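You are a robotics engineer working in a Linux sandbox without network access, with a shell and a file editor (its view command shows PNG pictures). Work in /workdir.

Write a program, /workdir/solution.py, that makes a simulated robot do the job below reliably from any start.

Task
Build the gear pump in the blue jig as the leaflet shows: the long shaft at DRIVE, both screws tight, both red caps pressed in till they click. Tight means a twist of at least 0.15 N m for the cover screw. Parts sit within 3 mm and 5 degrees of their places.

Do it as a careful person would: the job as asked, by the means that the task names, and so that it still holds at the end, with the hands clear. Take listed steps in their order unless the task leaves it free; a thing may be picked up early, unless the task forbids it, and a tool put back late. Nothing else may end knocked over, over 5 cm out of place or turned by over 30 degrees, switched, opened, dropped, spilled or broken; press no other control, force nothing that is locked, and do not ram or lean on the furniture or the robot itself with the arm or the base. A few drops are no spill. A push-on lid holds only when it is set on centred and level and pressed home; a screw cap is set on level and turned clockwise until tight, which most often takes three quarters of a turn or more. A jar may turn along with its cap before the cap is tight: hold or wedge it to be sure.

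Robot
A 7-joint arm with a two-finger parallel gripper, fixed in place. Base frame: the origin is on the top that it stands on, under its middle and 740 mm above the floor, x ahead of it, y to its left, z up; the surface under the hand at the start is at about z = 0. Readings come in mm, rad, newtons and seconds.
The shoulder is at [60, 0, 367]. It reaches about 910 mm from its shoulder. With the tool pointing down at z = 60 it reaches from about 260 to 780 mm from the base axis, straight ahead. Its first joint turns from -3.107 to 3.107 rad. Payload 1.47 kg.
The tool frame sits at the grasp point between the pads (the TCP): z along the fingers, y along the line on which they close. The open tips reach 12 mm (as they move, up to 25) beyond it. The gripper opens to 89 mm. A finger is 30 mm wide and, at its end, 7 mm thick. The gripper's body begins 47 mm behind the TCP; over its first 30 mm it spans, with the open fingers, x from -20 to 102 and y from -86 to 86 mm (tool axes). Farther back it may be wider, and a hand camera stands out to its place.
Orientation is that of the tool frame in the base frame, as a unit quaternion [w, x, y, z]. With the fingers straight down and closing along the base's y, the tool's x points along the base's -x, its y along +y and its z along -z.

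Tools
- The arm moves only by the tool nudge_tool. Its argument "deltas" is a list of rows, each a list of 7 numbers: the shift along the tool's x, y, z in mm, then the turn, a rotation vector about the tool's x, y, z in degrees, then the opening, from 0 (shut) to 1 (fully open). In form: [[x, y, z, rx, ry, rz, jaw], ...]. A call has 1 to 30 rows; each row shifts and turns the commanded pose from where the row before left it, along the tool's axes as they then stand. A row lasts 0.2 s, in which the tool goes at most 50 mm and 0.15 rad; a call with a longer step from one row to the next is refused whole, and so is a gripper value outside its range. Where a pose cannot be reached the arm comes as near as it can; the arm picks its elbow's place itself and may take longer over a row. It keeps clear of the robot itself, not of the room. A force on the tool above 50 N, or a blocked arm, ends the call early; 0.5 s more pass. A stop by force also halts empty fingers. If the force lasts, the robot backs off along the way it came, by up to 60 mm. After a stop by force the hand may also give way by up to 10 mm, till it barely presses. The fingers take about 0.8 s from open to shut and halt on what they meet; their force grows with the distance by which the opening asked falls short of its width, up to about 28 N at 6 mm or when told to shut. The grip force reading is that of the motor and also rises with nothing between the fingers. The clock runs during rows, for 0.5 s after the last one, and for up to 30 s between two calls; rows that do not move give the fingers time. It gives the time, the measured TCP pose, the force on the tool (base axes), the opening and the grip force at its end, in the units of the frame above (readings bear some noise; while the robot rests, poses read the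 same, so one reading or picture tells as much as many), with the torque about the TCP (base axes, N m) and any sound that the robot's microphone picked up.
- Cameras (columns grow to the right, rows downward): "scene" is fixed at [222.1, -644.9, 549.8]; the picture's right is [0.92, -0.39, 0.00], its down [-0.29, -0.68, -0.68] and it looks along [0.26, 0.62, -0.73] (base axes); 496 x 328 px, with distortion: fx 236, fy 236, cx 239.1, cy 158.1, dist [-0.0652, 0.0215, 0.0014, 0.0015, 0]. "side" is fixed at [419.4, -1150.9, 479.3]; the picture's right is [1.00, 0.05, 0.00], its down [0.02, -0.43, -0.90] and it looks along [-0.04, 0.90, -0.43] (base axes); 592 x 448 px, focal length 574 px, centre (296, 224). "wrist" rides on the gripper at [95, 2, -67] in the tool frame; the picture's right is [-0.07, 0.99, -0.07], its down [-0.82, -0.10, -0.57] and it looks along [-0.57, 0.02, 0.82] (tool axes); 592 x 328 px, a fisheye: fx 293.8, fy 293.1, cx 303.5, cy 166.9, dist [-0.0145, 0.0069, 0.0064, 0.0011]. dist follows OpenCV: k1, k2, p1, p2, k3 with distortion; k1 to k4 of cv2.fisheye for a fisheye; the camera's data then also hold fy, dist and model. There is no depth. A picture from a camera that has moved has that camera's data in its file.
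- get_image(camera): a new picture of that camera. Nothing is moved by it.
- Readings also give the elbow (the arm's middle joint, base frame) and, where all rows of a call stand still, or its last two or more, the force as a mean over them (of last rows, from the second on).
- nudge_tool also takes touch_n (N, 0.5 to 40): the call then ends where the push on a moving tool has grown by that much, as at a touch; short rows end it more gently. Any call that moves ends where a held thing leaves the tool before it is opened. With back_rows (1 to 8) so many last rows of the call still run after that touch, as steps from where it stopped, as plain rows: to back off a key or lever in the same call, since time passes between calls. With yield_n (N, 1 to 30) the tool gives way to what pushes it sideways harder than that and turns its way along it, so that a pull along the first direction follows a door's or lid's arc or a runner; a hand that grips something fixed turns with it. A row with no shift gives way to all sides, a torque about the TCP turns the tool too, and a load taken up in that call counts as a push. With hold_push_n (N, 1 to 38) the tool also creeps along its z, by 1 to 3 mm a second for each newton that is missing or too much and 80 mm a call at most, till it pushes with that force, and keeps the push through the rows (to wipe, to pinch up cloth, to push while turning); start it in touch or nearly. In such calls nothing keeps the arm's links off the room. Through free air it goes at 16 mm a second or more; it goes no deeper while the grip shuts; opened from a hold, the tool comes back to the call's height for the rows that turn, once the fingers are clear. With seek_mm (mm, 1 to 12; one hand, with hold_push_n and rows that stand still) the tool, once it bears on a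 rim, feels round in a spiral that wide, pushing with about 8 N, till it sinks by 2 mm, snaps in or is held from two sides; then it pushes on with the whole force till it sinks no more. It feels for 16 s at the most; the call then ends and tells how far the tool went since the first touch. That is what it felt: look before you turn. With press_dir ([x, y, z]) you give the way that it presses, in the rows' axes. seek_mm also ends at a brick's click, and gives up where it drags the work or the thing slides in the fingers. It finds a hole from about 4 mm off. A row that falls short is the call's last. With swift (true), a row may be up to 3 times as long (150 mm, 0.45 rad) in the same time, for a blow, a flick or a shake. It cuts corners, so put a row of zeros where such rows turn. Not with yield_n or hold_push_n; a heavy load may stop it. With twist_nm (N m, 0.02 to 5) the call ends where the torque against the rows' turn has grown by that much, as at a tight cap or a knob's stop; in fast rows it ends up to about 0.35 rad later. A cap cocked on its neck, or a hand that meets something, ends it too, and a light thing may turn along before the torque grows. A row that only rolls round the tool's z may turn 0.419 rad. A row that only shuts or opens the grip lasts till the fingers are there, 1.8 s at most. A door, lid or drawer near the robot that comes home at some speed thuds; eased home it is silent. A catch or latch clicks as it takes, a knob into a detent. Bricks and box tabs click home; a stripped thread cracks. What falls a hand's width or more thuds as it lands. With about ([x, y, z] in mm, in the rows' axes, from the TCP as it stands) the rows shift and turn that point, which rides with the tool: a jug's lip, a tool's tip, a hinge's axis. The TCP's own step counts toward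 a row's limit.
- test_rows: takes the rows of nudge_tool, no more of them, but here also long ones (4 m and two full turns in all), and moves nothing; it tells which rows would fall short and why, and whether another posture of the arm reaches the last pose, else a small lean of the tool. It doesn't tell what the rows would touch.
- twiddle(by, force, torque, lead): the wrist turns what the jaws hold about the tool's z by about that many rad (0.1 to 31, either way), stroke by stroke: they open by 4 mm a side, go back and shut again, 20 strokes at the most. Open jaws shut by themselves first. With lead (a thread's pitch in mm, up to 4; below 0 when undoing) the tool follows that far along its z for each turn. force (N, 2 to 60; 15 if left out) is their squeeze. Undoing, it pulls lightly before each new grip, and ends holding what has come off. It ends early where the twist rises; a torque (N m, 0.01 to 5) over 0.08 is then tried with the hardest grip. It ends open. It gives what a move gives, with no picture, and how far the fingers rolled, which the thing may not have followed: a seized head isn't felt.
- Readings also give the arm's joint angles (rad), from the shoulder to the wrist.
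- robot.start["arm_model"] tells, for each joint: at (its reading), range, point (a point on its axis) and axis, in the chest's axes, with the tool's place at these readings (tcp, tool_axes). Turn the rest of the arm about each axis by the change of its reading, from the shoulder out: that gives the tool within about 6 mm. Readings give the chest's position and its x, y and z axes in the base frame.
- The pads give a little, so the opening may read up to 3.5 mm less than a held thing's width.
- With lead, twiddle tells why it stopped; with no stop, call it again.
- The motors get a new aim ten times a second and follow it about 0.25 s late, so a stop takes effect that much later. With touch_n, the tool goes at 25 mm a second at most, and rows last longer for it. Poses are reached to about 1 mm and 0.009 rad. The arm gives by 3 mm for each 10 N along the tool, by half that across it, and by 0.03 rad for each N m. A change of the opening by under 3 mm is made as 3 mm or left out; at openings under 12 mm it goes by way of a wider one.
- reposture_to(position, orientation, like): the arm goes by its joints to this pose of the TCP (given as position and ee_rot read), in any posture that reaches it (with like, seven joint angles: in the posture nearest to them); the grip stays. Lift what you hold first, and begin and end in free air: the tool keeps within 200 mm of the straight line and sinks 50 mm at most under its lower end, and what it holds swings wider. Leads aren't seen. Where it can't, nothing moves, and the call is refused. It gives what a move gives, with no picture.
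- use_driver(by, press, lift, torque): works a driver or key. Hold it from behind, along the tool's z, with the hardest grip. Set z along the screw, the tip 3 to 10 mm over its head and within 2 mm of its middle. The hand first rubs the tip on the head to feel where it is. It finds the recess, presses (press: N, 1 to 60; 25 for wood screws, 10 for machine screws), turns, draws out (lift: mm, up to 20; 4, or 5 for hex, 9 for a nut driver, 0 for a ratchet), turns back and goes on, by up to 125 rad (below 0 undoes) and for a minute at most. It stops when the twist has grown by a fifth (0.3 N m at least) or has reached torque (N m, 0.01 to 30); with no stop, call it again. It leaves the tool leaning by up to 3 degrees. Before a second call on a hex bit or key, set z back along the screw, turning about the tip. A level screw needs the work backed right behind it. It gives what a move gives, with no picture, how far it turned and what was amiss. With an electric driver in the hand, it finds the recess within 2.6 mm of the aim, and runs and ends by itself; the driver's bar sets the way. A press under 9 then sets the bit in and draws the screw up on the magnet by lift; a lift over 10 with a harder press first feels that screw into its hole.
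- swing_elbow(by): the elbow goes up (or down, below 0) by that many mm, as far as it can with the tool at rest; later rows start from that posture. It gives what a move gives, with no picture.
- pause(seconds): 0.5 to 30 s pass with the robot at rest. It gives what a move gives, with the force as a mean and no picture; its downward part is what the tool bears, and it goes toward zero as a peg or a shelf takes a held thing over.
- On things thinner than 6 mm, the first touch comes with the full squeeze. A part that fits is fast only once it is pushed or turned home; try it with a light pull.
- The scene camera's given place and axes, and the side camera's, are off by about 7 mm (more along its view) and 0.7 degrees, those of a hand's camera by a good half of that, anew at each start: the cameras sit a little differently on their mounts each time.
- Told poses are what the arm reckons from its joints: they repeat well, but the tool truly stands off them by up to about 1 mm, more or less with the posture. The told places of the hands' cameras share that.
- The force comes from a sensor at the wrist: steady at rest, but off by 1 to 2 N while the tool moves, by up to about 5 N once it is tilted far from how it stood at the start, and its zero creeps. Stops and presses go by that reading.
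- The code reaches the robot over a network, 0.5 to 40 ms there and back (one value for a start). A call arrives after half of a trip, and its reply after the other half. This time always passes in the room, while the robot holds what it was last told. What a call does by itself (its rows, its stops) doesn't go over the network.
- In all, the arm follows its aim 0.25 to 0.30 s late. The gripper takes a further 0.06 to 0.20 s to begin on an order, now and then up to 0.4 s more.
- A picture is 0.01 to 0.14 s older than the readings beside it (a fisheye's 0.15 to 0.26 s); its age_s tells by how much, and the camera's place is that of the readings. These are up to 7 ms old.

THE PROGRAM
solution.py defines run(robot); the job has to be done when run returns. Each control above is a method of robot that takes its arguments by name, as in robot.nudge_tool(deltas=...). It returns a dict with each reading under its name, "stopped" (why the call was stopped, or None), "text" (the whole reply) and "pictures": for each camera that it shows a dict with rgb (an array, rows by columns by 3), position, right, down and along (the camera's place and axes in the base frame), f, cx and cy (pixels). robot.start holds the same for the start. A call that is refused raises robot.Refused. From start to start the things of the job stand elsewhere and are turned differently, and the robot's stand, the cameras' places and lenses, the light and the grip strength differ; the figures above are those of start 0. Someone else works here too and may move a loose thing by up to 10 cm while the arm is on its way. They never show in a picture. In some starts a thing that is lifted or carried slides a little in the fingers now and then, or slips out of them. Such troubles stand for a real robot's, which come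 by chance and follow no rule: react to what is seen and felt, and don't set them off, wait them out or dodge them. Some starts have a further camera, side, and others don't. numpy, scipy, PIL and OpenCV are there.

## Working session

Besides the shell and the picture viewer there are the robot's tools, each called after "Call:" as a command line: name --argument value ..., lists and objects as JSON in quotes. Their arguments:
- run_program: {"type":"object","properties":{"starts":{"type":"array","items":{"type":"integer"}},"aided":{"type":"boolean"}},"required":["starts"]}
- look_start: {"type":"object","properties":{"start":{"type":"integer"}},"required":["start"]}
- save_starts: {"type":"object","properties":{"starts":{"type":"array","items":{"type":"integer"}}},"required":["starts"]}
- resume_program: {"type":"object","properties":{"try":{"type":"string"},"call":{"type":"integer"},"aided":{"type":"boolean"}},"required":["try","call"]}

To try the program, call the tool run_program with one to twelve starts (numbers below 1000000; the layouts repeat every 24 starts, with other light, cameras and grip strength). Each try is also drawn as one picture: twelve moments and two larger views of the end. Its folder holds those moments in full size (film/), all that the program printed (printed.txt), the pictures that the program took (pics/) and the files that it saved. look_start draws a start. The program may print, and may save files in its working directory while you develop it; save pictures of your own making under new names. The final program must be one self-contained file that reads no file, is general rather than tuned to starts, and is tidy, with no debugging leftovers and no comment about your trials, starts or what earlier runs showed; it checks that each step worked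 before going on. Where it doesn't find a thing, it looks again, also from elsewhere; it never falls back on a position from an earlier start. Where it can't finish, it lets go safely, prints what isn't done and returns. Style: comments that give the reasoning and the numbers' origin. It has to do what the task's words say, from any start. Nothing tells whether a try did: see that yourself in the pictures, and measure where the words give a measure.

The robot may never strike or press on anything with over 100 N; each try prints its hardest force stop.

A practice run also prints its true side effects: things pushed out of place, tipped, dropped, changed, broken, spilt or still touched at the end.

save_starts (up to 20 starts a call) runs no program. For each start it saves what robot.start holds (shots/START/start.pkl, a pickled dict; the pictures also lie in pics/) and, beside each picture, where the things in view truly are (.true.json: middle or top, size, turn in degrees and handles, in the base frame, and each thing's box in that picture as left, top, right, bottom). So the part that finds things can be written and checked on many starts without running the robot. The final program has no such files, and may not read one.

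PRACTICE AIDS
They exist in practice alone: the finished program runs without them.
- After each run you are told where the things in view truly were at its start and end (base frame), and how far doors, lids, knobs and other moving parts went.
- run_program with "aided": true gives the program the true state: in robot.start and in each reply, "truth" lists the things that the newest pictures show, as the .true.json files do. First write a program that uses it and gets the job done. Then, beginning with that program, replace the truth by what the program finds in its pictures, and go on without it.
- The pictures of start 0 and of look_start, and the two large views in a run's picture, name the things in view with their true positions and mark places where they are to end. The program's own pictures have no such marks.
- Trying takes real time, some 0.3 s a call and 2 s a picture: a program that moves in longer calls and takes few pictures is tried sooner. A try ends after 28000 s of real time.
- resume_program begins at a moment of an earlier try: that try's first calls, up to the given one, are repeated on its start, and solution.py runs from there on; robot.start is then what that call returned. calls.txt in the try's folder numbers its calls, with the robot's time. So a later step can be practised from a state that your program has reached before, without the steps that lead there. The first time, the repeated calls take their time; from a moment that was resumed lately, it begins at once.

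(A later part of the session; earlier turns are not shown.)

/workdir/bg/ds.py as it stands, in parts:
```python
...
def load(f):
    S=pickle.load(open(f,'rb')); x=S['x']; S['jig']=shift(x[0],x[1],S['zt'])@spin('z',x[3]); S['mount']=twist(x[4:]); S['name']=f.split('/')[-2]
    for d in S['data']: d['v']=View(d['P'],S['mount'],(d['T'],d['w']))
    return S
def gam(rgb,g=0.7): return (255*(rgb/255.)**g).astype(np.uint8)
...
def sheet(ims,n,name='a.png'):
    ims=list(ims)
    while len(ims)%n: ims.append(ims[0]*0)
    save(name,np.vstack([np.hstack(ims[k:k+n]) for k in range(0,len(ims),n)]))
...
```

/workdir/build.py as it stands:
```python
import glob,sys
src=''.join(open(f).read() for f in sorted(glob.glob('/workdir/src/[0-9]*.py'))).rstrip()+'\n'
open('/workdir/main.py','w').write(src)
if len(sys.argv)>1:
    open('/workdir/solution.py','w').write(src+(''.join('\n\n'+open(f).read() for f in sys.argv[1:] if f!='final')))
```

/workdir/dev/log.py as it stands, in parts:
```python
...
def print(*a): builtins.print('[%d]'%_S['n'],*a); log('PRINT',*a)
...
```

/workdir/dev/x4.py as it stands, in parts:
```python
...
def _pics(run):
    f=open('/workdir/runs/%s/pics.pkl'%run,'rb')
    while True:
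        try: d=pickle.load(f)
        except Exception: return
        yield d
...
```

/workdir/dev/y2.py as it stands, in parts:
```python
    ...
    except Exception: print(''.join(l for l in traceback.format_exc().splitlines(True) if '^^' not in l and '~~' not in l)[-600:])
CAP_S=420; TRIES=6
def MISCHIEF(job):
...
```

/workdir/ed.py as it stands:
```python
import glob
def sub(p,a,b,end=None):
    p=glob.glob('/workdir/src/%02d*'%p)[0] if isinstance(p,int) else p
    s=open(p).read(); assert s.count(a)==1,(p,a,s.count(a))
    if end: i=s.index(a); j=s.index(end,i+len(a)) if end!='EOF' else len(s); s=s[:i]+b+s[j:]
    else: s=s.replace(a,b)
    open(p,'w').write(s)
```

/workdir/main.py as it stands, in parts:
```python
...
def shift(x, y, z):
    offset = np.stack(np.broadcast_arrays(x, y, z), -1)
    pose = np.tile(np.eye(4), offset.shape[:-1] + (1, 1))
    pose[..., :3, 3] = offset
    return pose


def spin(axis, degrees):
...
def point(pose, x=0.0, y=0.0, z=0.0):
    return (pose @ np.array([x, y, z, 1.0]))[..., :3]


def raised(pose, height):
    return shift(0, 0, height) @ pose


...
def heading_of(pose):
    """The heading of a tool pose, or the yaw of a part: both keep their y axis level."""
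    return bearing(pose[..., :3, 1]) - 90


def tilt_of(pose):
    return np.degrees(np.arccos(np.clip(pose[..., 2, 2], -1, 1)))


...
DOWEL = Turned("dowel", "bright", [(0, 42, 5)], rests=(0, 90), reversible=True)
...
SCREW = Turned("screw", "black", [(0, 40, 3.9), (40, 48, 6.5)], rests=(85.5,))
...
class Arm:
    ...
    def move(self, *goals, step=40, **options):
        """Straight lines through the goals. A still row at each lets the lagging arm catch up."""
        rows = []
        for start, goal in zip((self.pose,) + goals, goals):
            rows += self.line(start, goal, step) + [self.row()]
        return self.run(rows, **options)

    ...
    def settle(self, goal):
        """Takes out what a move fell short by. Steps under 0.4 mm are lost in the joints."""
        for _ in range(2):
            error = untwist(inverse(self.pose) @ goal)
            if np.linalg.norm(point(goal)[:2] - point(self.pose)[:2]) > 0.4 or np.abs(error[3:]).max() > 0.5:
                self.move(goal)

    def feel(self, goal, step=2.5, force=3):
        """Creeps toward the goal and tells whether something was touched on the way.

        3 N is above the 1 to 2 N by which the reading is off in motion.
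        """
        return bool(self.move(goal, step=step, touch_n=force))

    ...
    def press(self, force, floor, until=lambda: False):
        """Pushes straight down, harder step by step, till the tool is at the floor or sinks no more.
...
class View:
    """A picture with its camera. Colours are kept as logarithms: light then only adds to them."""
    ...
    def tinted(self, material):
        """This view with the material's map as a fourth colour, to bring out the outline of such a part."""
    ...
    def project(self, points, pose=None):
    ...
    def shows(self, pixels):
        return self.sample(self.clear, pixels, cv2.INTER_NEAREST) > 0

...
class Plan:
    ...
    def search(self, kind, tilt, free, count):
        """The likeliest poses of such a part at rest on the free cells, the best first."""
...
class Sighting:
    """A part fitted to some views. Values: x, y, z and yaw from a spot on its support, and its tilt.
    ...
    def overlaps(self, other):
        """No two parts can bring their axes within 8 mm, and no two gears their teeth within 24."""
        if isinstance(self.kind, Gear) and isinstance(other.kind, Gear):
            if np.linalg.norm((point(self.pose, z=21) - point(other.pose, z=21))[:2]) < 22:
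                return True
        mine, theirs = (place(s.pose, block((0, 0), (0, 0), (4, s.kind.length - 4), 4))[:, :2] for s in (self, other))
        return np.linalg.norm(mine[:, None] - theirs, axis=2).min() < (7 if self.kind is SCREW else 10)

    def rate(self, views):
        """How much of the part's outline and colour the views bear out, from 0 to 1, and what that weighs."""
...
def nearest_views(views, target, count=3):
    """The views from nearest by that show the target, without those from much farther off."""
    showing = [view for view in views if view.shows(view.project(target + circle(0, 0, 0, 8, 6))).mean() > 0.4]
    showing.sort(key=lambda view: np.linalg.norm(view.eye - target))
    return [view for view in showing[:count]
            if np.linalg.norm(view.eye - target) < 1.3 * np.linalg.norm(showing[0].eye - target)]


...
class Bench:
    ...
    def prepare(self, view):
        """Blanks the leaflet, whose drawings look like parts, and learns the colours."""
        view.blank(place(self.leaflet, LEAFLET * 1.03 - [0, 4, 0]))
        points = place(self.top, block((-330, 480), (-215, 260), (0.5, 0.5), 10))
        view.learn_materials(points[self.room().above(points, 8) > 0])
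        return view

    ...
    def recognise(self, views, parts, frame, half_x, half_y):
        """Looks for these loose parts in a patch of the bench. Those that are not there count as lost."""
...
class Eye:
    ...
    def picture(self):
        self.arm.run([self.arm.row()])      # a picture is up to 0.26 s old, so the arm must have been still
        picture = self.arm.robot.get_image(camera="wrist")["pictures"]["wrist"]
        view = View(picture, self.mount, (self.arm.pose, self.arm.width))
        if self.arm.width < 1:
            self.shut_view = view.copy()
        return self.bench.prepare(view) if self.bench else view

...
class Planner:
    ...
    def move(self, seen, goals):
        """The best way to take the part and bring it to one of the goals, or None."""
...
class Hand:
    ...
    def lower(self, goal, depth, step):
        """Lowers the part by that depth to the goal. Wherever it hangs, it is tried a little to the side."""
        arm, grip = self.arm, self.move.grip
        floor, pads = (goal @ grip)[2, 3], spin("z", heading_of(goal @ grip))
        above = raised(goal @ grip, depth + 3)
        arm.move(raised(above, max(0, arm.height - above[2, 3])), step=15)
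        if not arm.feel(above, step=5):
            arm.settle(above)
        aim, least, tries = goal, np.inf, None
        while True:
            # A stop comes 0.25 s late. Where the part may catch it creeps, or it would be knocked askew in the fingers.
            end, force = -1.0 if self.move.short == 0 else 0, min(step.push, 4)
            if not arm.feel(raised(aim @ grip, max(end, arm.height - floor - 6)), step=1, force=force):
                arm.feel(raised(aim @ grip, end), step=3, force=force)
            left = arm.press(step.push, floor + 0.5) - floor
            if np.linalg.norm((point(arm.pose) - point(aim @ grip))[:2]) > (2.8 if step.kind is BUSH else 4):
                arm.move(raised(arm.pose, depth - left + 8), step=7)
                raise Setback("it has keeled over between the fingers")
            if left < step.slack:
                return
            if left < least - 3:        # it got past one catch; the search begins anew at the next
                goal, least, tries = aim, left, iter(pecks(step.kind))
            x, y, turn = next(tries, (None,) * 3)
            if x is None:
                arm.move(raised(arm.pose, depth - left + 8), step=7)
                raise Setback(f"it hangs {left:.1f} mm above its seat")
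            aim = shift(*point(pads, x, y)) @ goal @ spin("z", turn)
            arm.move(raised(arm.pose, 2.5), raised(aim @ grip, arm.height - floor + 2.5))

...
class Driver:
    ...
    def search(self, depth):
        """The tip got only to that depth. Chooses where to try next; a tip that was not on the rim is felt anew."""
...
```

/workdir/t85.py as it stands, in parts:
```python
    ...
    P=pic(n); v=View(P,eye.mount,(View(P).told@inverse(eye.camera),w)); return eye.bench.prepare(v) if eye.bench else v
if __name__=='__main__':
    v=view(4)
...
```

```bash
cd /workdir; python3 build.py final; grep -v "travel\|picture\|settle" runs/064_start109/log.txt | sed 's/ T -\?[0-9].* w / w /' | cut -c1-150 | head -120
```

```text
   3  393.6 PUMP True [ 0.9 -0.3  0.1  0.5] slid [ 0.9 -0.3] q 0.79
   4  395.1    insert/lower/move [33.  16.6 66. ] F [0.5 0.  0.1] w 10.0 
   5  397.5    insert/lower/feel/move [34.3 15.4 60.5] F [-0.1  0.6  3.3] w 10.0 
   6  398.7    insert/lower/press/ease [33.9 15.4 60.5] F [ 0.5 -1.3  8.1] w 10.0 
   7  399.9    insert/lower/press/ease [34.2 15.4 60.5] F [ 0.8 -0.4  0.8] w 10.0 
   8  402.1    insert/lower/move [27.6 14.6 62.9] F [ 1.4 -1.   5.2] w 10.0 
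   9  403.4    insert/let_go/jaws [28.1 14.4 62.8] F [ 0.7 -0.4  0.4] w 17.6 
  10  405.0    insert/let_go/move [ 25.   14.5 105.1] F [0.6 0.  0.3] w 17.6 
  12  408.9    fit/secure/tamp/feel/move [33.7 16.1 65.6] F [ 0.4 -0.3  0.5] w 0.0 
  13  409.9    fit/secure/tamp/move [33.9 15.9 90.4] F [ 0.5 -0.3  0.2] w 0.0 
  13  409.9 TAMP dowel -4.6
  18  415.3 PUMP True [-0.2 -0.  -0.1 -0.1] slid [-0.2 -0. ] q 0.86
  18  415.3 PRINT dowel: it is not in its seat (felt -4.6 mm off its height)
  26  423.9 RECOGNISE 2 views 1s dowel [86.9 25.4 -5. ] T90 ev3.3
  34  435.5 RECOGNISE 2 views 1s dowel [86.5 25.  -5. ] T90 ev2.6
  34  435.5 MOVE dowel 1s seat=(33, 16, 4) pick h-176 l-1 place h150 l-91 w10.0 open17.0 short3.1 top in tool [-1.   0.  20.9] [32.8 15.9  4. ]
  40  444.7    fit/advance/take/grasp/feel/move [108.6  26.5  16.2] F [0.2 0.  1. ] w 16.8 stopped in row 8: the force on the tool changed by as much 
  41  445.7    fit/advance/take/grasp/move [108.6  26.3  17.2] F [ 0.2 -0.3  0.3] w 16.8 
  42  446.9    fit/advance/take/grasp/jaws [108.6  26.3  17.1] F [ 0.3 -0.4  0.4] w 10.0 
  43  448.9    fit/advance/take/withdraw/move [108.3  26.3  40.8] F [ 0.2 -0.1 -0.2] w 10.0 
  50  458.6 PUMP False [-0.1 -1.5  0.   0.3] slid [-0.1 -1.5] q 0.00
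  51  459.6    fit/advance/insert/lower/move [14.7 26.2 85.1] F [1.  0.2 0.4] w 9.6 
  52  461.4    fit/advance/insert/lower/feel/move [14.4 26.2 64.1] F [0.9 0.  0.4] w 9.6 
  53  463.7    fit/advance/insert/lower/feel/move [15.2 26.3 59.4] F [1.  0.1 1. ] w 9.6 stopped in row 8: the force on the tool changed by as much as
  54  464.9    fit/advance/insert/lower/press/ease [14.9 26.2 59.4] F [1.6 0.2 5.9] w 9.6 
  55  466.0    fit/advance/insert/lower/press/ease [15.2 26.6 59.3] F [ 0.7 -1.1 13. ] w 9.6 
  56  467.2    fit/advance/insert/lower/press/ease [15.6 26.1 59. ] F [ 2.  -1.1 17.6] w 9.6 
  57  468.4    fit/advance/insert/lower/press/ease [16.1 25.9 59. ] F [ 0.8 -1.9 17.8] w 9.6 
  58  469.6    fit/advance/insert/lower/press/ease [16.3 25.8 59. ] F [1.3 0.3 6.2] w 9.6 
  58  469.6 LOWERED dowel calls 8 off [ 8.7 -0.4  1.8  0.3 -0.4 -0.1]
  59  471.8    fit/advance/insert/let_go/jaws [16.4 25.9 59. ] F [0.8 0.  0.7] w 17.6 
  60  473.3    fit/advance/insert/let_go/move [ 16.3  25.6 102.5] F [0.7 0.3 0.5] w 17.6 
  67  484.5    fit/secure/tamp/feel/move [33.4 15.7 66.6] F [0.2 0.  0.6] w 0.0 
  68  485.5    fit/secure/tamp/move [32.3 15.8 89.6] F [0.2 0.1 0.3] w 0.0 
  68  485.5 TAMP dowel -3.6
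  73  490.7 PUMP True [ 0.  -0.1 -0.6 -0.2] slid [ 0.1 -0.1] q 0.87
  73  490.7 PRINT dowel: it is not in its seat (felt -3.6 mm off its height)
  82  499.8 RECOGNISE 2 views 0s dowel LOST
  94  515.3 RECOGNISE 5 views 1s dowel LOST
  94  515.3 RECOGNISE 5 views 0s dowel LOST
  94  515.3 RECOGNISE 5 views 0s dowel LOST
  94  515.3 RECOGNISE 5 views 0s dowel LOST
  94  515.3 RECOGNISE 5 views 0s dowel LOST
  94  515.3 RECOGNISE 5 views 0s dowel LOST
  94  515.3 RECOGNISE 5 views 4s dowel LOST
 102  528.4 RECOGNISE 2 views 1s dowel LOST; screw [238.2 -53.5  -4.2] T86 ev5.8
 117  545.4 RECOGNISE 6 views 1s dowel LOST
 117  545.4 RECOGNISE 6 views 0s dowel LOST
 117  545.4 RECOGNISE 6 views 0s dowel LOST
 117  545.4 RECOGNISE 6 views 0s dowel LOST
 117  545.4 RECOGNISE 6 views 0s dowel LOST
 117  545.4 RECOGNISE 6 views 0s dowel LOST
 117  545.4 RECOGNISE 6 views 1s dowel LOST
 126  556.9 RECOGNISE 2 views 4s drive gear [110.  -37.8   2.5] T107 ev4.7; dowel LOST
 137  573.0 RECOGNISE 5 views 1s dowel LOST
 137  573.0 RECOGNISE 5 views 0s dowel LOST
 137  573.0 RECOGNISE 5 views 0s dowel LOST
 137  573.0 RECOGNISE 5 views 0s dowel LOST
 137  573.0 RECOGNISE 5 views 0s dowel LOST
 137  573.0 RECOGNISE 5 views 0s dowel LOST
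 137  573.0 RECOGNISE 5 views 2s dowel LOST
 203  654.2 RECOGNISE 13 views 25s housing [-134.8  -42.6   -1. ] T0 ev12.8; cover [  24.8 -133.3   -2. ] T0 ev13.8; drive gear [110.1 -38.4   2.3] T1
 257  738.3 RECOGNISE 12 views 24s housing [-135.5  -42.7   -1. ] T0 ev13.7; cover [  24.6 -132.8   -2. ] T0 ev13.1; drive gear [109.8 -37.8   2.8] T1
 303  811.5 PRINT sweep
    view = self.visit(safe, poses, np.where(gains > 3, costs + way - np.log(gains + 1), np.inf))
  File "solution.py", line 1489, in visit
    self.move(*[across[-1]] * bool(short), goal)
  File "solution.py", line 596, in move
    return self.run(rows, **options)
  File "solution.py", line 569, in run
    self.take(self.robot.nudge_tool(deltas=rows[first:first + 30], **options))
  File "solution.py", line 2786, in call
    if _S['t']>_S.get('cap',3400): raise RuntimeError('time cap')
RuntimeError: time cap
```

```bash
cd /workdir; cat > t88.py <<'E'
from ds import *
def pics(run):
    f=open('/workdir/runs/%s/pics.pkl'%run,'rb')
    while True:
        try: yield pickle.load(f)
        except Exception: return
def mk(d,B=None):
    v=View(dict(d['P'],rgb=cv2.imdecode(d['P']['png'],1)),d['mount'],(d['T'],d['w'])); return B.prepare(v) if B else v
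def bench(d):
    b=d['bench']; B=Bench(b['jig'],b['leaflet']); B.pump=b['pump']
    for p,(n,s,seat) in zip(B.parts,b['parts']):
        p.seat=seat
        if s: p.seen=Sighting.__new__(Sighting); p.seen.kind=p.kind; p.seen.pose,p.seen.spot,p.seen.tilt,p.seen.floor=s; p.where=p.seen.middle
    return B
if __name__=='__main__':
    D=list(pics('064_start109')); ims=[]
    for lo,hi in ((74,94),(138,203),(204,257)):
        ds=[d for d in D if lo<=d['n']<=hi]; B=bench(ds[-1]); vs=[mk(d,B) for d in ds]
        c=np.array([456,-222,-1.])
        near=nearest_views(vs,c)
        best=max((Sighting([v.tinted('bright') for v in near],DOWEL,shift(456,-222,-6)@spin('z',y),90) for y in range(0,180,10)),key=lambda s:s.quality)
        print(len(near),best.quality,best.evidence,best.middle,heading_of(best.spot),[np.round(best.rate([v.tinted('bright')]),2) for v in near])
        for v in sorted(vs,key=lambda v:np.linalg.norm(v.eye-c))[:12]:
            px=v.project(c[None])[0]
            if not v.shows(px[None])[0]: continue
            k=2.5; M=np.array([[k,0,100-k*px[0]],[0,k,100-k*px[1]]])
            a=cv2.warpAffine(gam(v.picture['rgb']),M,(200,200),flags=cv2.INTER_CUBIC); b=cv2.warpAffine(np.dstack([v.materials['bright']]*3),M,(200,200))
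            cv2.putText(a,'%d %d %s'%(lo,np.linalg.norm(v.eye-c),'*'*any(v is n for n in near)),(2,12),0,.45,(255,255,0),1); ims.append(np.vstack([a,b]))
    sheet(ims[:18],9)
E
python3 t88.py; grep RECOGNISE runs/064_start109/log.txt | tail -2
```

```text
3 0.5341403682562916 3.3466036752040145 [ 455.65 -223.76   -1.  ] -220.3657639134461 [array([0.59, 3.88]), array([0.51, 3.06]), array([0.51, 3.1 ])]
3 0.6162048190972499 4.131659868989243 [ 457.33 -221.66   -1.  ] -232.60115877291832 [array([0.66, 4.64]), array([0.58, 3.88]), array([0.6 , 3.86])]
3 0.5527899301672835 3.4463975065708015 [ 455.33 -220.17   -1.  ] -236.24441962574045 [array([0.51, 3.09]), array([0.64, 4.36]), array([0.5 , 2.88])]
 203  654.2 RECOGNISE 13 views 25s housing [-134.8  -42.6   -1. ] T0 ev12.8; cover [  24.8 -133.3   -2. ] T0 ev13.8; drive gear [110.1 -38.4   2.3] T108 ev3.9; idler gear [ 167.6 -177.6    6.7] T52 ev3.1; screw [365.2 -64.7  -4.2] T85 ev6.2; cap [ 70.2 116.3  -2. ] T90 ev3.2; dowel LOST; screw [238.1 -53.7  -4.2] T86 ev5.8; cap [114.9 136.2  -2. ] T90 ev3.8; hex key [310.6  74.2  52. ] T0 ev8.9
 257  738.3 RECOGNISE 12 views 24s housing [-135.5  -42.7   -1. ] T0 ev13.7; cover [  24.6 -132.8   -2. ] T0 ev13.1; drive gear [109.8 -37.8   2.8] T104 ev3.2; idler gear [ 167.3 -177.5    6.7] T53 ev3.6; screw [365.  -64.6  -4.2] T85 ev6.3; cap [ 70.  116.2  -2. ] T90 ev2.5; dowel LOST; screw [237.7 -53.4  -4.2] T85 ev6.0; cap [114.5 136.2  -2. ] T90 ev3.4; hex key [310.   74.7  52. ] T0 ev8.9
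```

View /workdir/v/a.png

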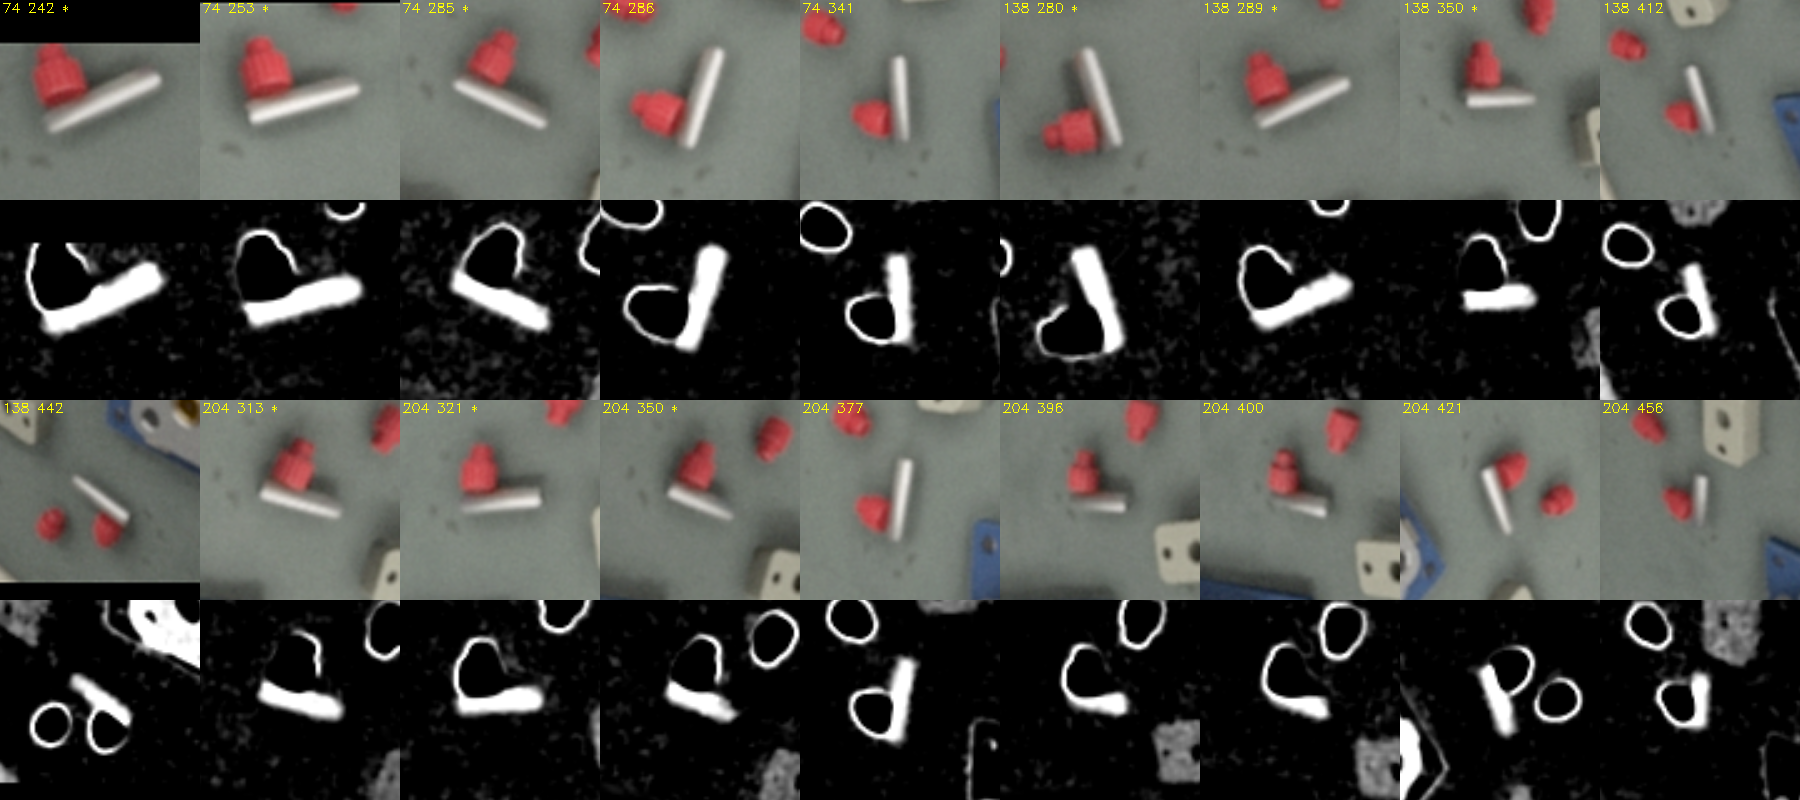

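```bash
cd /workdir; cat > t89.py <<'E'
from t88 import *
D=list(pics('064_start109'))
for lo,hi in ((74,94),(138,203),(204,257)):
    ds=[d for d in D if lo<=d['n']<=hi]; B=bench(ds[-1] if lo==74 else D[-1]); vs=[mk(d,B) for d in ds]
    p=[p for p in B.parts if p.kind is DOWEL and p.seat is None]
    B.recognise(vs,p,shift(366,-250,-6),170,170); s=p[0].seen
    print(lo,s and (s.middle,s.evidence))
E
python3 t89.py
cat > e94.py <<'E'
from ed import sub
sub(5,'''        """No two parts can bring their axes within 8 mm, and no two gears their teeth within 24."""''','''        """Only a screw or dowel can bring its axis within 10 mm of another's, and no two gears come within 24."""''')
sub(5,'''        return np.linalg.norm(mine[:, None] - theirs, axis=2).min() < (7 if self.kind is SCREW else 10)
''','''        thin = {self.kind, other.kind} & {SCREW, DOWEL}
        return np.linalg.norm(mine[:, None] - theirs, axis=2).min() < (7 if thin else 10)
''')
sub(9,'''            if left < step.slack:
''','''            if left + self.move.short * (step.kind is DOWEL) < step.slack:      # a dowel stands from 5 mm deep on
''')
E
PYTHONPATH=. python3 e94.py; python3 build.py; python3 t89.py; cat par; cat t19.py | head -40; (nohup ./par t19.py 0 1 2 4 5 6 7 8 9 10 11 12 13 14 15 16 17 18 19 20 22 23 27 > v/t19.txt 2>&1 &) ; sleep 3
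python3 - <<'E'
s=open('/workdir/dev/y2.py').read()
s=s[:s.index('CAP_S=420')]+'''CAP_S=200; TRIES=6
def MISCHIEF(job):
    h=job.hand
    def lower(goal,depth,step):
        a=h.arm; t=goal@h.move.grip; t=shift(*point(job.bench.jig,-1,0.3)-point(job.bench.jig))@t
        a.move(raised(t,17),step=8); a.settle(raised(t,17)); a.feel(raised(t,10),step=1,force=4); a.press(14,t[2,3]+9.5)
        a.move(raised(shift(*point(job.bench.jig,-9,-1.5)-point(job.bench.jig))@a.pose,-3),step=1.5)
        del h.lower
    h.lower=lower
'''
open('/workdir/dev/y2.py','w').write(s)
E
python3 build.py dev/log.py dev/y2.py
```

```text
74 None
138 None
204 None
74 None
138 (array([ 457.34, -221.7 ,   -1.  ]), np.float64(3.3943928228764237))
204 (array([ 456.47, -220.99,   -1.  ]), np.float64(2.844898861073826))
#!/bin/bash
# par script args... : splits the args over two processes
s=$1; shift; a=(); b=(); i=0
for x in "$@"; do if (( i++ % 2 )); then b+=($x); else a+=($x); fi; done
export OMP_NUM_THREADS=1 OPENBLAS_NUM_THREADS=1
python3 $s "${a[@]}" > v/o1.txt 2>&1 & python3 $s "${b[@]}" > v/o2.txt 2>&1; wait; cat v/o1.txt v/o2.txt
"""planner test on benches made from the truth; args: start[:seed]"""
from rl import *
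import json,os
from sim2d import raked
def truth(s):
    out={}
    for f in glob.glob('/workdir/shots/%d/pics/*.true.json'%s):
        d=json.load(open(f))
        for t in (d if isinstance(d,list) else d['things']): out[t['name'],tuple(t['centre'])]=t
    return list(out.values())
def put(p,spot,tilt,floor=-np.inf):
    s=p.seen=Sighting.__new__(Sighting); s.kind=p.kind; s.spot=spot; s.tilt=tilt; s.floor=floor; s.pose=spot@p.kind.resting(tilt); p.where=s.middle
def mk(s,seed=0):
    class R: pass
    r=R(); r.start=pickle.load(open('/workdir/shots/%d/start.pkl'%s,'rb')); job=Job(r); T=truth(s); rng=np.random.default_rng(seed*100+s)
    ds=[t for t in T if t['name']=='pump dowel' and t['tilt']<5]; yaw=ds[0]['yaw']; ds.sort(key=lambda t:np.dot(t['centre'],point(spin('z',yaw),1)))
    jig=shift(*ds[0]['centre'])@spin('z',yaw)@shift(-159,20,-15); top=raised(jig,-10)
    L=[t for t in T if t['name']=='leaflet']; L=shift(*L[0]['centre'][:2],top[2,3])@spin('z',L[0]['yaw'])@shift(0,-94.5,0) if L else top@shift(60,215,0)
    B=job.eye.bench=Bench(jig,L); put(B.key,jig@shift(310,75,-6)@spin('z',90),0,jig[2,3]+40)
    for t in T:
        K=NAMES.get(t['name']); p=next((p for p in B.parts if p.kind is K and not p.seen),None)
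        if not p: continue
        c=np.array(t['centre']); tilt=min(K.rests,key=lambda x:min(abs(x-t['tilt']),abs(180-x-t['tilt']) if K.reversible else 999))
        h=[h for h in B.holes(K) if np.linalg.norm((point(h[0])-c)[:2])<4]
        if h and tilt==0 or h and K is SCREW: put(p,h[0][0],0,h[0][1]); continue
        off={SCREW:107*rng.choice([-1,1]),CAP:180}.get(K,90*rng.choice([-1,1])) if tilt%180 else 0
        put(p,shift(*c[:2],top[2,3])@spin('z',t['yaw']+off),tilt)
    for p in B.parts[:-1]:
        if p.seen and p.seen.floor>-np.inf: continue
        base=p.seen.spot if p.seen else top@shift(150,-60,0); tilt=p.seen.tilt if p.seen else p.kind.rests[-1]
        if seed and len(p.kind.rests)>1 and rng.random()<.4 and p.kind is not BUSH: tilt=rng.choice(p.kind.rests)
        room=B.room(p); old=p.seen
        for k in range(300):
            a=(40 if seed or not old else k/5); put(p,shift(*rng.uniform(-a,a,2),0)@base@spin('z',rng.uniform(-1,1)*(180 if seed else k*2)),tilt)
            pts=place(p.seen.pose,np.vstack([p.kind.skin,(p.kind.skin+p.kind.skin[::-1])/2])); pts[:,2]=top[2,3]+1
            if room.headroom(pts,4 if seed else 0)>0 and np.linalg.norm((p.where-job.arm.chain.shoulder)[:2])<825: break
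        else: p.seen=old
    return job,B
def from_run(run):
    D=pics(run); d=next(d for d in D.values() if 'find/' in d['tag']); job=job_at(run,d); return job,job.bench
```

Call:
resume_program --try "057_start109" --call 281 --aided false

```text
start 109: the program ran to its end; ended at 434 s after 35 calls; force stops 0; side effects: none; picture: runs/065_start109/film.png
truly, at the start (base frame, mm): pump end plate middle [342.0, 84.0, 3.0], turned 112.0 degrees; pump housing middle [205.0, -173.0, 3.0], turned 98.0 degrees; drive gear middle [382.0, -342.0, 7.0], turned 128.0 degrees; idler gear middle [324.0, -481.0, 10.0], turned -27.0 degrees; pump cover middle [255.0, -350.0, 3.0], turned 136.0 degrees; bearing bush middle [237.0, -264.0, 1.0], turned -159.0 degrees; pump dowel middle [430.0, -364.0, 19.0], turned -45.0 degrees; bearing bush middle [475.0, -354.0, 1.0], turned -106.0 degrees; pump dowel middle [461.0, -395.0, 19.0], turned -45.0 degrees; cover screw middle [462.0, -443.0, -1.0], turned -167.0 degrees; cover screw middle [545.0, -540.0, -1.0], turned 148.0 degrees; port cap middle [461.0, -211.0, 2.0], turned 17.0 degrees; port cap middle [508.0, -222.0, 2.0], turned -159.0 degrees; yellow hex key middle [604.0, -402.0, 56.0], turned -45.0 degrees; leaflet middle [636.0, -97.0, 126.0], turned -50.0 degrees
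truly, at the end (base frame, mm): pump end plate middle [330.0, -238.0, 13.0], turned 135.0 degrees; pump housing middle [205.0, -173.0, 3.0], turned 98.0 degrees; drive gear middle [382.0, -342.0, 7.0], turned 128.0 degrees; idler gear middle [324.0, -481.0, 10.0], turned -27.0 degrees; pump cover middle [255.0, -350.0, 3.0], turned 136.0 degrees; bearing bush middle [321.0, -229.0, 15.0], turned -142.0 degrees; pump dowel middle [296.0, -226.0, 29.0], turned -51.0 degrees; bearing bush middle [339.0, -247.0, 15.0], turned 169.0 degrees; pump dowel middle [364.0, -250.0, 29.0], turned -35.0 degrees; cover screw middle [462.0, -443.0, -1.0], turned -167.0 degrees; cover screw middle [545.0, -540.0, -1.0], turned 148.0 degrees; port cap middle [461.0, -211.0, 2.0], turned 17.0 degrees; port cap middle [508.0, -222.0, 2.0], turned -159.0 degrees; yellow hex key middle [604.0, -402.0, 56.0], turned -45.0 degrees; leaflet middle [636.0, -97.0, 126.0], turned -50.0 degrees
[35] in
```

```bash
cd /workdir; python3 build.py final; grep -v "travel\|picture\|settle" runs/065_start109/log.txt | sed 's/ T -\?[0-9].* w / w /' | cut -c1-130 | head -90; cat v/t19.txt | cut -c1-150 | tail -30
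```

```text
   3  393.6 PUMP True [ 0.9 -0.3  0.1  0.5] slid [ 0.9 -0.3] q 0.79
   4  395.1    insert/lower/move [31.9 16.8 66.4] F [0.4 0.1 0.2] w 10.0 
   7  399.5    insert/lower/feel/move [32.9 16.5 60.3] F [-0.4  0.4  3.5] w 10.0 
   8  400.6    insert/lower/press/ease [32.9 16.7 59.6] F [ 0.5 -0.1 11.4] w 10.0 
   9  401.8    insert/lower/press/ease [32.7 16.5 59.5] F [ 1.6 -2.1 11.2] w 10.0 
  10  403.0    insert/lower/press/ease [33.2 16.6 58. ] F [ 1.4 -1.4 10.4] w 10.0 
  11  404.2    insert/lower/press/ease [33.2 16.6 57.9] F [ 0.7 -0.4  1. ] w 10.0 
  12  406.4    insert/lower/move [30.5 15.3 58.3] F [ 5.6 -3.8  2.7] w 10.0 
  13  407.8    insert/let_go/jaws [30.4 15.3 58.2] F [0.5 0.  0.3] w 17.6 
  14  409.4    insert/let_go/move [ 25.5  14.3 100.3] F [0.4 0.1 0. ] w 17.6 
  16  412.5    fit/secure/tamp/feel/move [34.1 16.3 80.7] F [ 0.2 -0.2  0.6] w 0.0 stopped in row 5: the force on the tool changed
  17  413.6    fit/secure/tamp/press/ease [33.3 15.9 80.4] F [ 0.3 -0.5  7.7] w 0.0 
  18  414.8    fit/secure/tamp/press/ease [33.5 15.4 79.3] F [ 0.2 -0.5 15.1] w 0.0 
  19  416.0    fit/secure/tamp/press/ease [32.4 15.3 78.5] F [-0.2 -1.  20.5] w 0.0 
  20  417.2    fit/secure/tamp/press/ease [33.1 15.5 76.5] F [-0.4 -1.7 24.7] w 0.0 
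  21  418.4    fit/secure/tamp/press/ease [33.7 15.3 76.2] F [ 0.3 -0.9 33.2] w 0.0 
  22  419.6    fit/secure/tamp/press/ease [34.2 15.8 75. ] F [ 1.6 -2.4 35.8] w 0.0 
  23  420.7    fit/secure/tamp/press/ease [35.3 15.9 72.3] F [ 4.5 -3.6 36.6] w 0.0 
  24  421.9    fit/secure/tamp/press/ease [35.6 16.1 70.6] F [ 3.4 -3.2 38.7] w 0.0 
  25  423.1    fit/secure/tamp/press/ease [35.7 16.2 70.6] F [ 2.  -2.3 42.1] w 0.0 
  26  424.3    fit/secure/tamp/press/ease [36.8 16.2 71.1] F [-0.1  0.7  3.6] w 0.0 
  27  425.5    fit/secure/tamp/press/ease [36.9 16.1 71. ] F [ 0.9  0.2 10.3] w 0.0 
  28  426.6    fit/secure/tamp/press/ease [36.8 16.1 71. ] F [ 0.8 -0.7 15.7] w 0.0 
  29  427.8    fit/secure/tamp/press/ease [36.8 16.1 71.1] F [0.2 0.3 0.9] w 0.0 
  30  428.8    fit/secure/tamp/move [33.2 16.3 89.6] F [ 0.4 -0.2  0.1] w 0.0 
  30  428.8 TAMP dowel 0.4
  35  434.1 PUMP True [-0.2 -0.3 -0.1  0.1] slid [-0.2 -0.3] q 0.83
  35  434.1 PRINT in
```

```bash
cd /workdir; sed -i 's/point(job.bench.jig,-9,-1.5)-point(job.bench.jig))@a.pose,-3)/point(job.bench.jig,-19,-3)-point(job.bench.jig))@a.pose,-5)/' dev/y2.py; python3 build.py dev/log.py dev/y2.py
```

```text
(no output)
```

Call:
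resume_program --try "057_start109" --call 281 --aided false

```text
start 109: the program ran to its end; ended at 595 s after 146 calls; force stops 0; side effects: op dowel1 is still touched; picture: runs/066_start109/film.png
truly, at the start (base frame, mm): pump end plate middle [342.0, 84.0, 3.0], turned 112.0 degrees; pump housing middle [205.0, -173.0, 3.0], turned 98.0 degrees; drive gear middle [382.0, -342.0, 7.0], turned 128.0 degrees; idler gear middle [324.0, -481.0, 10.0], turned -27.0 degrees; pump cover middle [255.0, -350.0, 3.0], turned 136.0 degrees; bearing bush middle [237.0, -264.0, 1.0], turned -159.0 degrees; pump dowel middle [430.0, -364.0, 19.0], turned -45.0 degrees; bearing bush middle [475.0, -354.0, 1.0], turned -106.0 degrees; pump dowel middle [461.0, -395.0, 19.0], turned -45.0 degrees; cover screw middle [462.0, -443.0, -1.0], turned -167.0 degrees; cover screw middle [545.0, -540.0, -1.0], turned 148.0 degrees; port cap middle [461.0, -211.0, 2.0], turned 17.0 degrees; port cap middle [508.0, -222.0, 2.0], turned -159.0 degrees; yellow hex key middle [604.0, -402.0, 56.0], turned -45.0 degrees; leaflet middle [636.0, -97.0, 126.0], turned -50.0 degrees
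truly, at the end (base frame, mm): pump end plate middle [330.0, -238.0, 13.0], turned 135.0 degrees; pump housing middle [205.0, -173.0, 3.0], turned 98.0 degrees; drive gear middle [382.0, -342.0, 7.0], turned 128.0 degrees; idler gear middle [324.0, -481.0, 10.0], turned -27.0 degrees; pump cover middle [255.0, -350.0, 3.0], turned 136.0 degrees; bearing bush middle [321.0, -229.0, 15.0], turned -142.0 degrees; pump dowel middle [296.0, -226.0, 29.0], turned -51.0 degrees; bearing bush middle [339.0, -247.0, 15.0], turned 169.0 degrees; pump dowel middle [415.0, -139.0, -1.0], turned 58.0 degrees; cover screw middle [462.0, -443.0, -1.0], turned -167.0 degrees; cover screw middle [545.0, -540.0, -1.0], turned 148.0 degrees; port cap middle [461.0, -211.0, 2.0], turned 17.0 degrees; port cap middle [508.0, -222.0, 2.0], turned -159.0 degrees; leaflet middle [636.0, -97.0, 126.0], turned -50.0 degrees; yellow hex key middle [604.0, -402.0, 56.0], turned -45.0 degrees
[21] dowel: it is not in its seat (felt -3.7 mm off its height)
[54] dowel: it does not seem to be where it was
[140] dowel: it has keeled over between the fingers
[147] f.clear_hand()
  File "solution.py", line 2618, in clear_hand
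    self.hand.lay_down()
  File "solution.py", line 2281, in lay_down
    self.let_go()
  File "solution.py", line 2287, in let_go
    arm.jaws(move.width + RELEASE * (3 if part.kind is KEY else 1))     # the key will lean
  File "solution.py", line 671, in jaws
    self.run([self.row()])
  File "solution.py", line 569, in run
    self.take(self.robot.nudge_tool(deltas=rows[first:first + 30], **options))
  File "solution.py", line 2787, in call
    if _S['t']>_S.get('cap',3400): raise RuntimeError('time cap')
RuntimeError: time cap
```

```bash
cd /workdir; python3 build.py final; grep -v "travel\|picture\|settle" runs/066_start109/log.txt | sed 's/ T -\?[0-9].* w / w /' | cut -c1-130 | head -90; cat v/t19.txt | cut -c1-110 | tail -30
```

```text
   3  393.6 PUMP True [ 0.9 -0.3  0.1  0.5] slid [ 0.9 -0.3] q 0.79
   4  395.1    insert/lower/move [31.9 16.8 66.4] F [0.5 0.1 0.1] w 10.0 
   7  399.5    insert/lower/feel/move [33.2 16.6 60.2] F [-0.5  0.3  3.3] w 10.0 
   8  400.7    insert/lower/press/ease [33.2 16.8 60.1] F [ 0.9  0.  10.5] w 10.0 
   9  401.9    insert/lower/press/ease [33.2 16.7 58.3] F [ 0.9 -1.5 10.3] w 10.0 
  10  403.0    insert/lower/press/ease [33.  16.5 58.3] F [ 0.3 -0.5  0.9] w 10.0 
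  11  406.6    insert/lower/move [21.7 14.1 58.1] F [ 6.  -6.1  3.9] w 10.0 
  12  408.0    insert/let_go/jaws [21.6 14.3 58. ] F [ 0.5 -0.2  0.2] w 17.6 
  13  409.6    insert/let_go/move [14.8 12.8 98. ] F [ 0.4 -0.2  0.3] w 17.6 
  15  413.5    fit/secure/tamp/feel/move [33.7 16.3 66.5] F [0.5 0.  0.7] w 0.0 
  16  414.5    fit/secure/tamp/move [34.  15.1 89.9] F [ 0.4 -0.1  0.1] w 0.0 
  16  414.5 TAMP dowel -3.7
  21  419.8 PUMP True [-0.2 -0.  -0.1  0.1] slid [-0.2 -0. ] q 0.79
  21  419.8 PRINT dowel: it is not in its seat (felt -3.7 mm off its height)
  29  428.3 RECOGNISE 2 views 0s dowel LOST
  41  442.9 RECOGNISE 5 views 0s dowel LOST
  41  442.9 RECOGNISE 5 views 0s dowel LOST
  41  442.9 RECOGNISE 5 views 0s dowel LOST
  41  442.9 RECOGNISE 5 views 0s dowel LOST
  41  442.9 RECOGNISE 5 views 0s dowel LOST
  41  442.9 RECOGNISE 5 views 0s dowel LOST
  41  442.9 RECOGNISE 5 views 4s dowel [15.4  8.2 21.4] T79 ev2.1
  49  457.9 RECOGNISE 2 views 3s dowel [18.2 14.7 23.5] T82 ev2.7
  49  457.9 MOVE dowel 1s seat=(33, 16, 4) pick h11 l19 place h-100 l-63 w10.0 open20.0 short-0.0 top in tool [10.2 -0.  19.6] [32
  54  468.0    fit/advance/take/withdraw/move [ 1.2 11.5 73.2] F [0.2 0.3 0.4] w 20.0 
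  54  468.0 PRINT dowel: it does not seem to be where it was
  63  477.4 RECOGNISE 2 views 3s dowel [18.5 14.7 25.6] T65 ev2.9
  63  477.4 MOVE dowel 1s seat=(33, 16, 4) pick h0 l2 place h-91 l-63 w10.0 open20.0 short0.2 top in tool [ 8.9  0.  13.2] [32.8 1
  68  489.5    fit/advance/take/grasp/move [ 7.7  6.  78.2] F [0.1 0.3 0.4] w 20.0 
  69  491.7    fit/advance/take/grasp/feel/move [ 8.7 10.5 47.3] F [0.2 0.  0.4] w 20.0 
  70  493.3    fit/advance/take/grasp/jaws [ 8.5 10.5 47.1] F [0.2 0.3 0.5] w 9.6 
  71  495.3    fit/advance/take/withdraw/move [ 8.  10.8 73.1] F [0.  0.2 0.2] w 9.6 
  80  506.8 PUMP True [-0.9 -1.3 -0.  -1.9] slid [-0.9 -1.3] q 0.72
  81  507.9    fit/advance/insert/lower/move [31.7 -2.8 80.9] F [0.  0.3 0.1] w 9.6 
  82  509.7    fit/advance/insert/lower/feel/move [30.8 -1.4 60.7] F [0.  0.4 0.4] w 9.6 
  85  513.8    fit/advance/insert/lower/feel/move [31.7 -1.5 57. ] F [0. 0. 1.] w 9.6 stopped in row 8: the force on the tool chan
  86  515.0    fit/advance/insert/lower/press/ease [31.5 -1.5 57. ] F [ 0.1 -0.3  6.3] w 9.6 
  87  516.1    fit/advance/insert/lower/press/ease [32.  -0.8 56.8] F [ 0.3 -0.2 13.4] w 9.6 
  88  517.3    fit/advance/insert/lower/press/ease [31.9 -0.9 56.7] F [ 0.7  0.  19.2] w 9.6 
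  89  518.5    fit/advance/insert/lower/press/ease [32.  -0.9 56.9] F [0.8 0.9 3.5] w 9.6 
  90  519.9    fit/advance/insert/lower/move [31.3 -4.4 58.5] F [0.  0.3 0. ] w 9.6 
  91  521.4    fit/advance/insert/lower/feel/move [31.7 -4.5 57.7] F [-0.2  0.3  0.9] w 9.6 stopped in row 5: the force on the too
  92  522.5    fit/advance/insert/lower/press/ease [31.4 -4.6 57.6] F [ 0.6 -0.6  8.8] w 9.6 
  93  523.7    fit/advance/insert/lower/press/ease [31.6 -4.5 57.6] F [-0.2 -0.2 14. ] w 9.6 
  94  524.9    fit/advance/insert/lower/press/ease [31.6 -4.5 57.6] F [-0.3 -0.6 19.4] w 9.6 
  95  526.1    fit/advance/insert/lower/press/ease [31.7 -4.5 57.7] F [0.5 1.1 3.8] w 9.6 
  96  527.5    fit/advance/insert/lower/move [31.5 -2.2 58.8] F [-0.3  0.3  0.3] w 9.6 
  97  529.1    fit/advance/insert/lower/feel/move [32.1 -1.5 56.9] F [0.4 0.7 1.4] w 9.6 stopped in row 6: the force on the tool c
  98  530.3    fit/advance/insert/lower/press/ease [32.  -1.5 56.9] F [ 1.  -0.7  8.3] w 9.6 
  99  531.5    fit/advance/insert/lower/press/ease [32.1 -1.4 56.8] F [ 0.2  0.2 14.3] w 9.6 
 100  532.7    fit/advance/insert/lower/press/ease [32.3 -1.  56.6] F [ 0.8 -0.2 19.2] w 9.6 
 101  533.8    fit/advance/insert/lower/press/ease [32.3 -0.5 56.7] F [0.  0.8 3.9] w 9.6 
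 102  535.2    fit/advance/insert/lower/move [32.7 -3.1 57.8] F [0.  0.3 0.4] w 9.6 
 103  536.6    fit/advance/insert/lower/feel/move [32.7 -3.2 57.6] F [-0.4  0.2  1. ] w 9.6 stopped in row 4: the force on the too
 104  537.8    fit/advance/insert/lower/press/ease [32.4 -3.3 57.6] F [ 0.1 -0.8  8. ] w 9.6 
 105  538.9    fit/advance/insert/lower/press/ease [32.6 -3.1 57.6] F [-0.7 -0.2 14. ] w 9.6 
 106  540.1    fit/advance/insert/lower/press/ease [32.4 -3.4 57.5] F [ 0.5  0.1 18.7] w 9.6 
 107  541.3    fit/advance/insert/lower/press/ease [32.7 -3.3 57.6] F [-0.3  1.5  6.5] w 9.6 
 108  542.7    fit/advance/insert/lower/move [30.6 -2.  58.1] F [0.  0.1 0.4] w 9.6 
 109  544.2    fit/advance/insert/lower/feel/move [30.7 -2.2 57.3] F [-0.2  0.1  0.8] w 9.6 stopped in row 5: the force on the too
 110  545.4    fit/advance/insert/lower/press/ease [30.1 -2.1 57.3] F [-0.4  0.   8.5] w 9.6 
 111  546.5    fit/advance/insert/lower/press/ease [30.3 -1.9 57.2] F [ 1.2 -0.1 13.3] w 9.6 
 112  547.7    fit/advance/insert/lower/press/ease [30.4 -1.6 57.2] F [ 1.6 -0.3 18.5] w 9.6 
 113  548.9    fit/advance/insert/lower/press/ease [30.6 -1.4 57.3] F [0.7 0.9 3.9] w 9.6 
 114  550.3    fit/advance/insert/lower/move [32.9 -2.4 58.7] F [-0.3  0.2  0.4] w 9.6 
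 115  551.6    fit/advance/insert/lower/feel/move [32.7 -2.2 57.3] F [0.1 0.  0.9] w 9.6 stopped in row 4: the force on the tool c
 116  552.8    fit/advance/insert/lower/press/ease [32.6 -2.2 57.3] F [-0.2  0.   5.8] w 9.6 
 117  554.0    fit/advance/insert/lower/press/ease [32.1 -0.9 56.8] F [ 0.3  1.  12.9] w 9.6 
 118  555.2    fit/advance/insert/lower/press/ease [32.1 -0.8 56.6] F [ 1.9  0.8 18.5] w 9.6 
 119  556.3    fit/advance/insert/lower/press/ease [32.3 -0.4 56.6] F [0.  1.6 6.4] w 9.6 
 120  557.7    fit/advance/insert/lower/move [30.6 -3.3 57.5] F [0.3 0.5 1.6] w 9.6 
 121  559.0    fit/advance/insert/lower/feel/move [30.6 -3.5 57.5] F [-0.3 -0.1  1.2] w 9.6 stopped in row 4: the force on the too
 122  560.1    fit/advance/insert/lower/press/ease [30.5 -3.5 57.5] F [-0.2 -0.3  6. ] w 9.6 
 123  561.3    fit/advance/insert/lower/press/ease [30.6 -3.5 57.5] F [ 0.4  0.5 13.8] w 9.6 
 124  562.5    fit/advance/insert/lower/press/ease [30.4 -3.6 57.4] F [ 0.6 -1.4 18.4] w 9.6 
 125  563.7    fit/advance/insert/lower/press/ease [30.6 -3.7 57.5] F [0.4 0.6 4. ] w 9.6 
 126  565.1    fit/advance/insert/lower/move [31.5 -6.  58.5] F [-0.1  0.   0.2] w 9.6 
 127  566.4    fit/advance/insert/lower/feel/move [31.6 -4.8 57.6] F [-0.1  0.2  0.7] w 9.6 stopped in row 4: the force on the too
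 128  567.6    fit/advance/insert/lower/press/ease [31.4 -5.1 57.5] F [0.8 0.4 5.8] w 9.6 
 129  568.8    fit/advance/insert/lower/press/ease [31.6 -5.  57.5] F [-0.3  0.1 13.9] w 9.6 
 130  570.0    fit/advance/insert/lower/press/ease [31.2 -5.  57.5] F [ 0.7 -1.  18.7] w 9.6 
 131  571.1    fit/advance/insert/lower/press/ease [31.4 -4.5 57.7] F [0.5 0.9 3.9] w 9.6 
 132  572.5    fit/advance/insert/lower/move [32.  -0.7 59.2] F [-0.1  0.3  0.2] w 9.6 
 133  574.3    fit/advance/insert/lower/feel/move [32.1  0.5 56.2] F [0.9 0.8 1.4] w 9.6 stopped in row 6: the force on the tool c
 134  575.5    fit/advance/insert/lower/press/ease [32.1  0.4 56.1] F [ 1.1 -0.6  8.6] w 9.6 
 135  576.6    fit/advance/insert/lower/press/ease [32.2  1.1 55.9] F [ 1.   0.3 13.6] w 9.6 
 136  577.8    fit/advance/insert/lower/press/ease [31.8  4.4 52. ] F [6.5 0.4 7.7] w 9.6 
 137  579.0    fit/advance/insert/lower/press/ease [32.2  4.4 52. ] F [ 3.9  1.  13.4] w 9.6 
 138  580.2    fit/advance/insert/lower/press/ease [31.9  4.3 52. ] F [ 3.2  1.3 19.2] w 9.6 
 139  581.4    fit/advance/insert/lower/press/ease [32.2  4.4 52.1] F [-0.4  2.1  5.5] w 9.6 
0 7s 
2 21s 
5 11s 
7 7s 
9 9s idler gear T54[ 317 -118] a45 LUS
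11 7s 
13 8s 
15 8s 
17 18s 
19 7s 
22 8s cap T90[119   0] a-40 LPS
27 26s cap T90[262  30] a147 LUS
1 13s cap T90[140  29] a158 LPS
4 24s 
6 9s 
8 27s cap T90[115  51] a-26 LPS
10 9s 
12 13s screw T86[355  28] a9 RLS
14 13s 
16 9s 
18 21s 
20 7s 
23 8s 
```

```bash
cd /workdir; cat > t90.py <<'E'
import glob,re
for f in sorted(glob.glob('runs/0[3456]*_start*/log.txt')):
    L=open(f).read().splitlines()
    for i,l in enumerate(L):
        m=re.search(r'MOVE dowel.*seat=(.*) pick h\S+ l(\S+) place h\S+ l(\S+) w\S+ open\S+ short(\S+)',l)
        if m and abs(float(m.group(2))-float(m.group(3)))>20:
            out=[]
            for x in L[i+1:i+260]:
                if 'MOVE' in x: break
                if any(k in x for k in('LOWERED','TAMP','PRINT')): out.append(x[12:75])
            print(f[5:17],m.groups(),out)
E
python3 t90.py
```

```text
032_start25/ ('None', '34', '-56', '-0.0') ['PRINT dowel: it does not seem to be where it was']
032_start25/ ('None', '34', '-56', '-0.0') ['PRINT dowel: the jaws shut to 0.0 mm instead of 10.0']
032_start25/ ('None', '34', '-56', '-0.0') ['PRINT dowel: it does not seem to be where it was']
032_start25/ ('None', '34', '-56', '-0.0') ['PRINT dowel: the jaws shut to 0.0 mm instead of 10.0']
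032_start25/ ('(33, 16, 4)', '13', '-77', '2.9') ['PRINT dowel: it does not seem to be where it was']
032_start25/ ('(33, 16, 4)', '13', '-77', '2.9') ['PRINT dowel: the fingers met something on their way down']
040_start47/ ('None', '6', '-84', '-0.0') ['PRINT dowel: it does not seem to be where it was']
040_start47/ ('None', '6', '-84', '-0.0') []
044_start57/ ('None', '6', '-84', '-0.0') ['PRINT dowel: it does not seem to be where it was']
044_start57/ ('None', '6', '-84', '-0.0') []
064_start109 ('(33, 16, 4)', '-1', '-91', '3.1') ['LOWERED dowel calls 8 off [ 8.7 -0.4  1.8  0.3 -0.4 -0.1]', 'TAMP dowel -3.6', 'PRINT dowel: it is not in its seat (felt -3.6 mm off its height']
066_start109 ('(33, 16, 4)', '19', '-63', '-0.0') ['PRINT dowel: it does not seem to be where it was']
066_start109 ('(33, 16, 4)', '2', '-63', '0.2') ['PRINT dowel: it has keeled over between the fingers', 'PRINT f.clear_hand()']
```

```bash
cd /workdir; cat > e95.py <<'E'
from ed import sub
sub(10,'''        if tilt_of(pose) > 160:
''','''            if kind is DOWEL:       # level fingers cock it in its tight hole, so it is rather stood up first
                choices.reverse()
        if tilt_of(pose) > 160:
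''')
E
PYTHONPATH=. python3 e95.py; sed -i 's/CAP_S=200/CAP_S=260/' dev/y2.py; python3 build.py dev/log.py dev/y2.py
```

```text
(no output)
```

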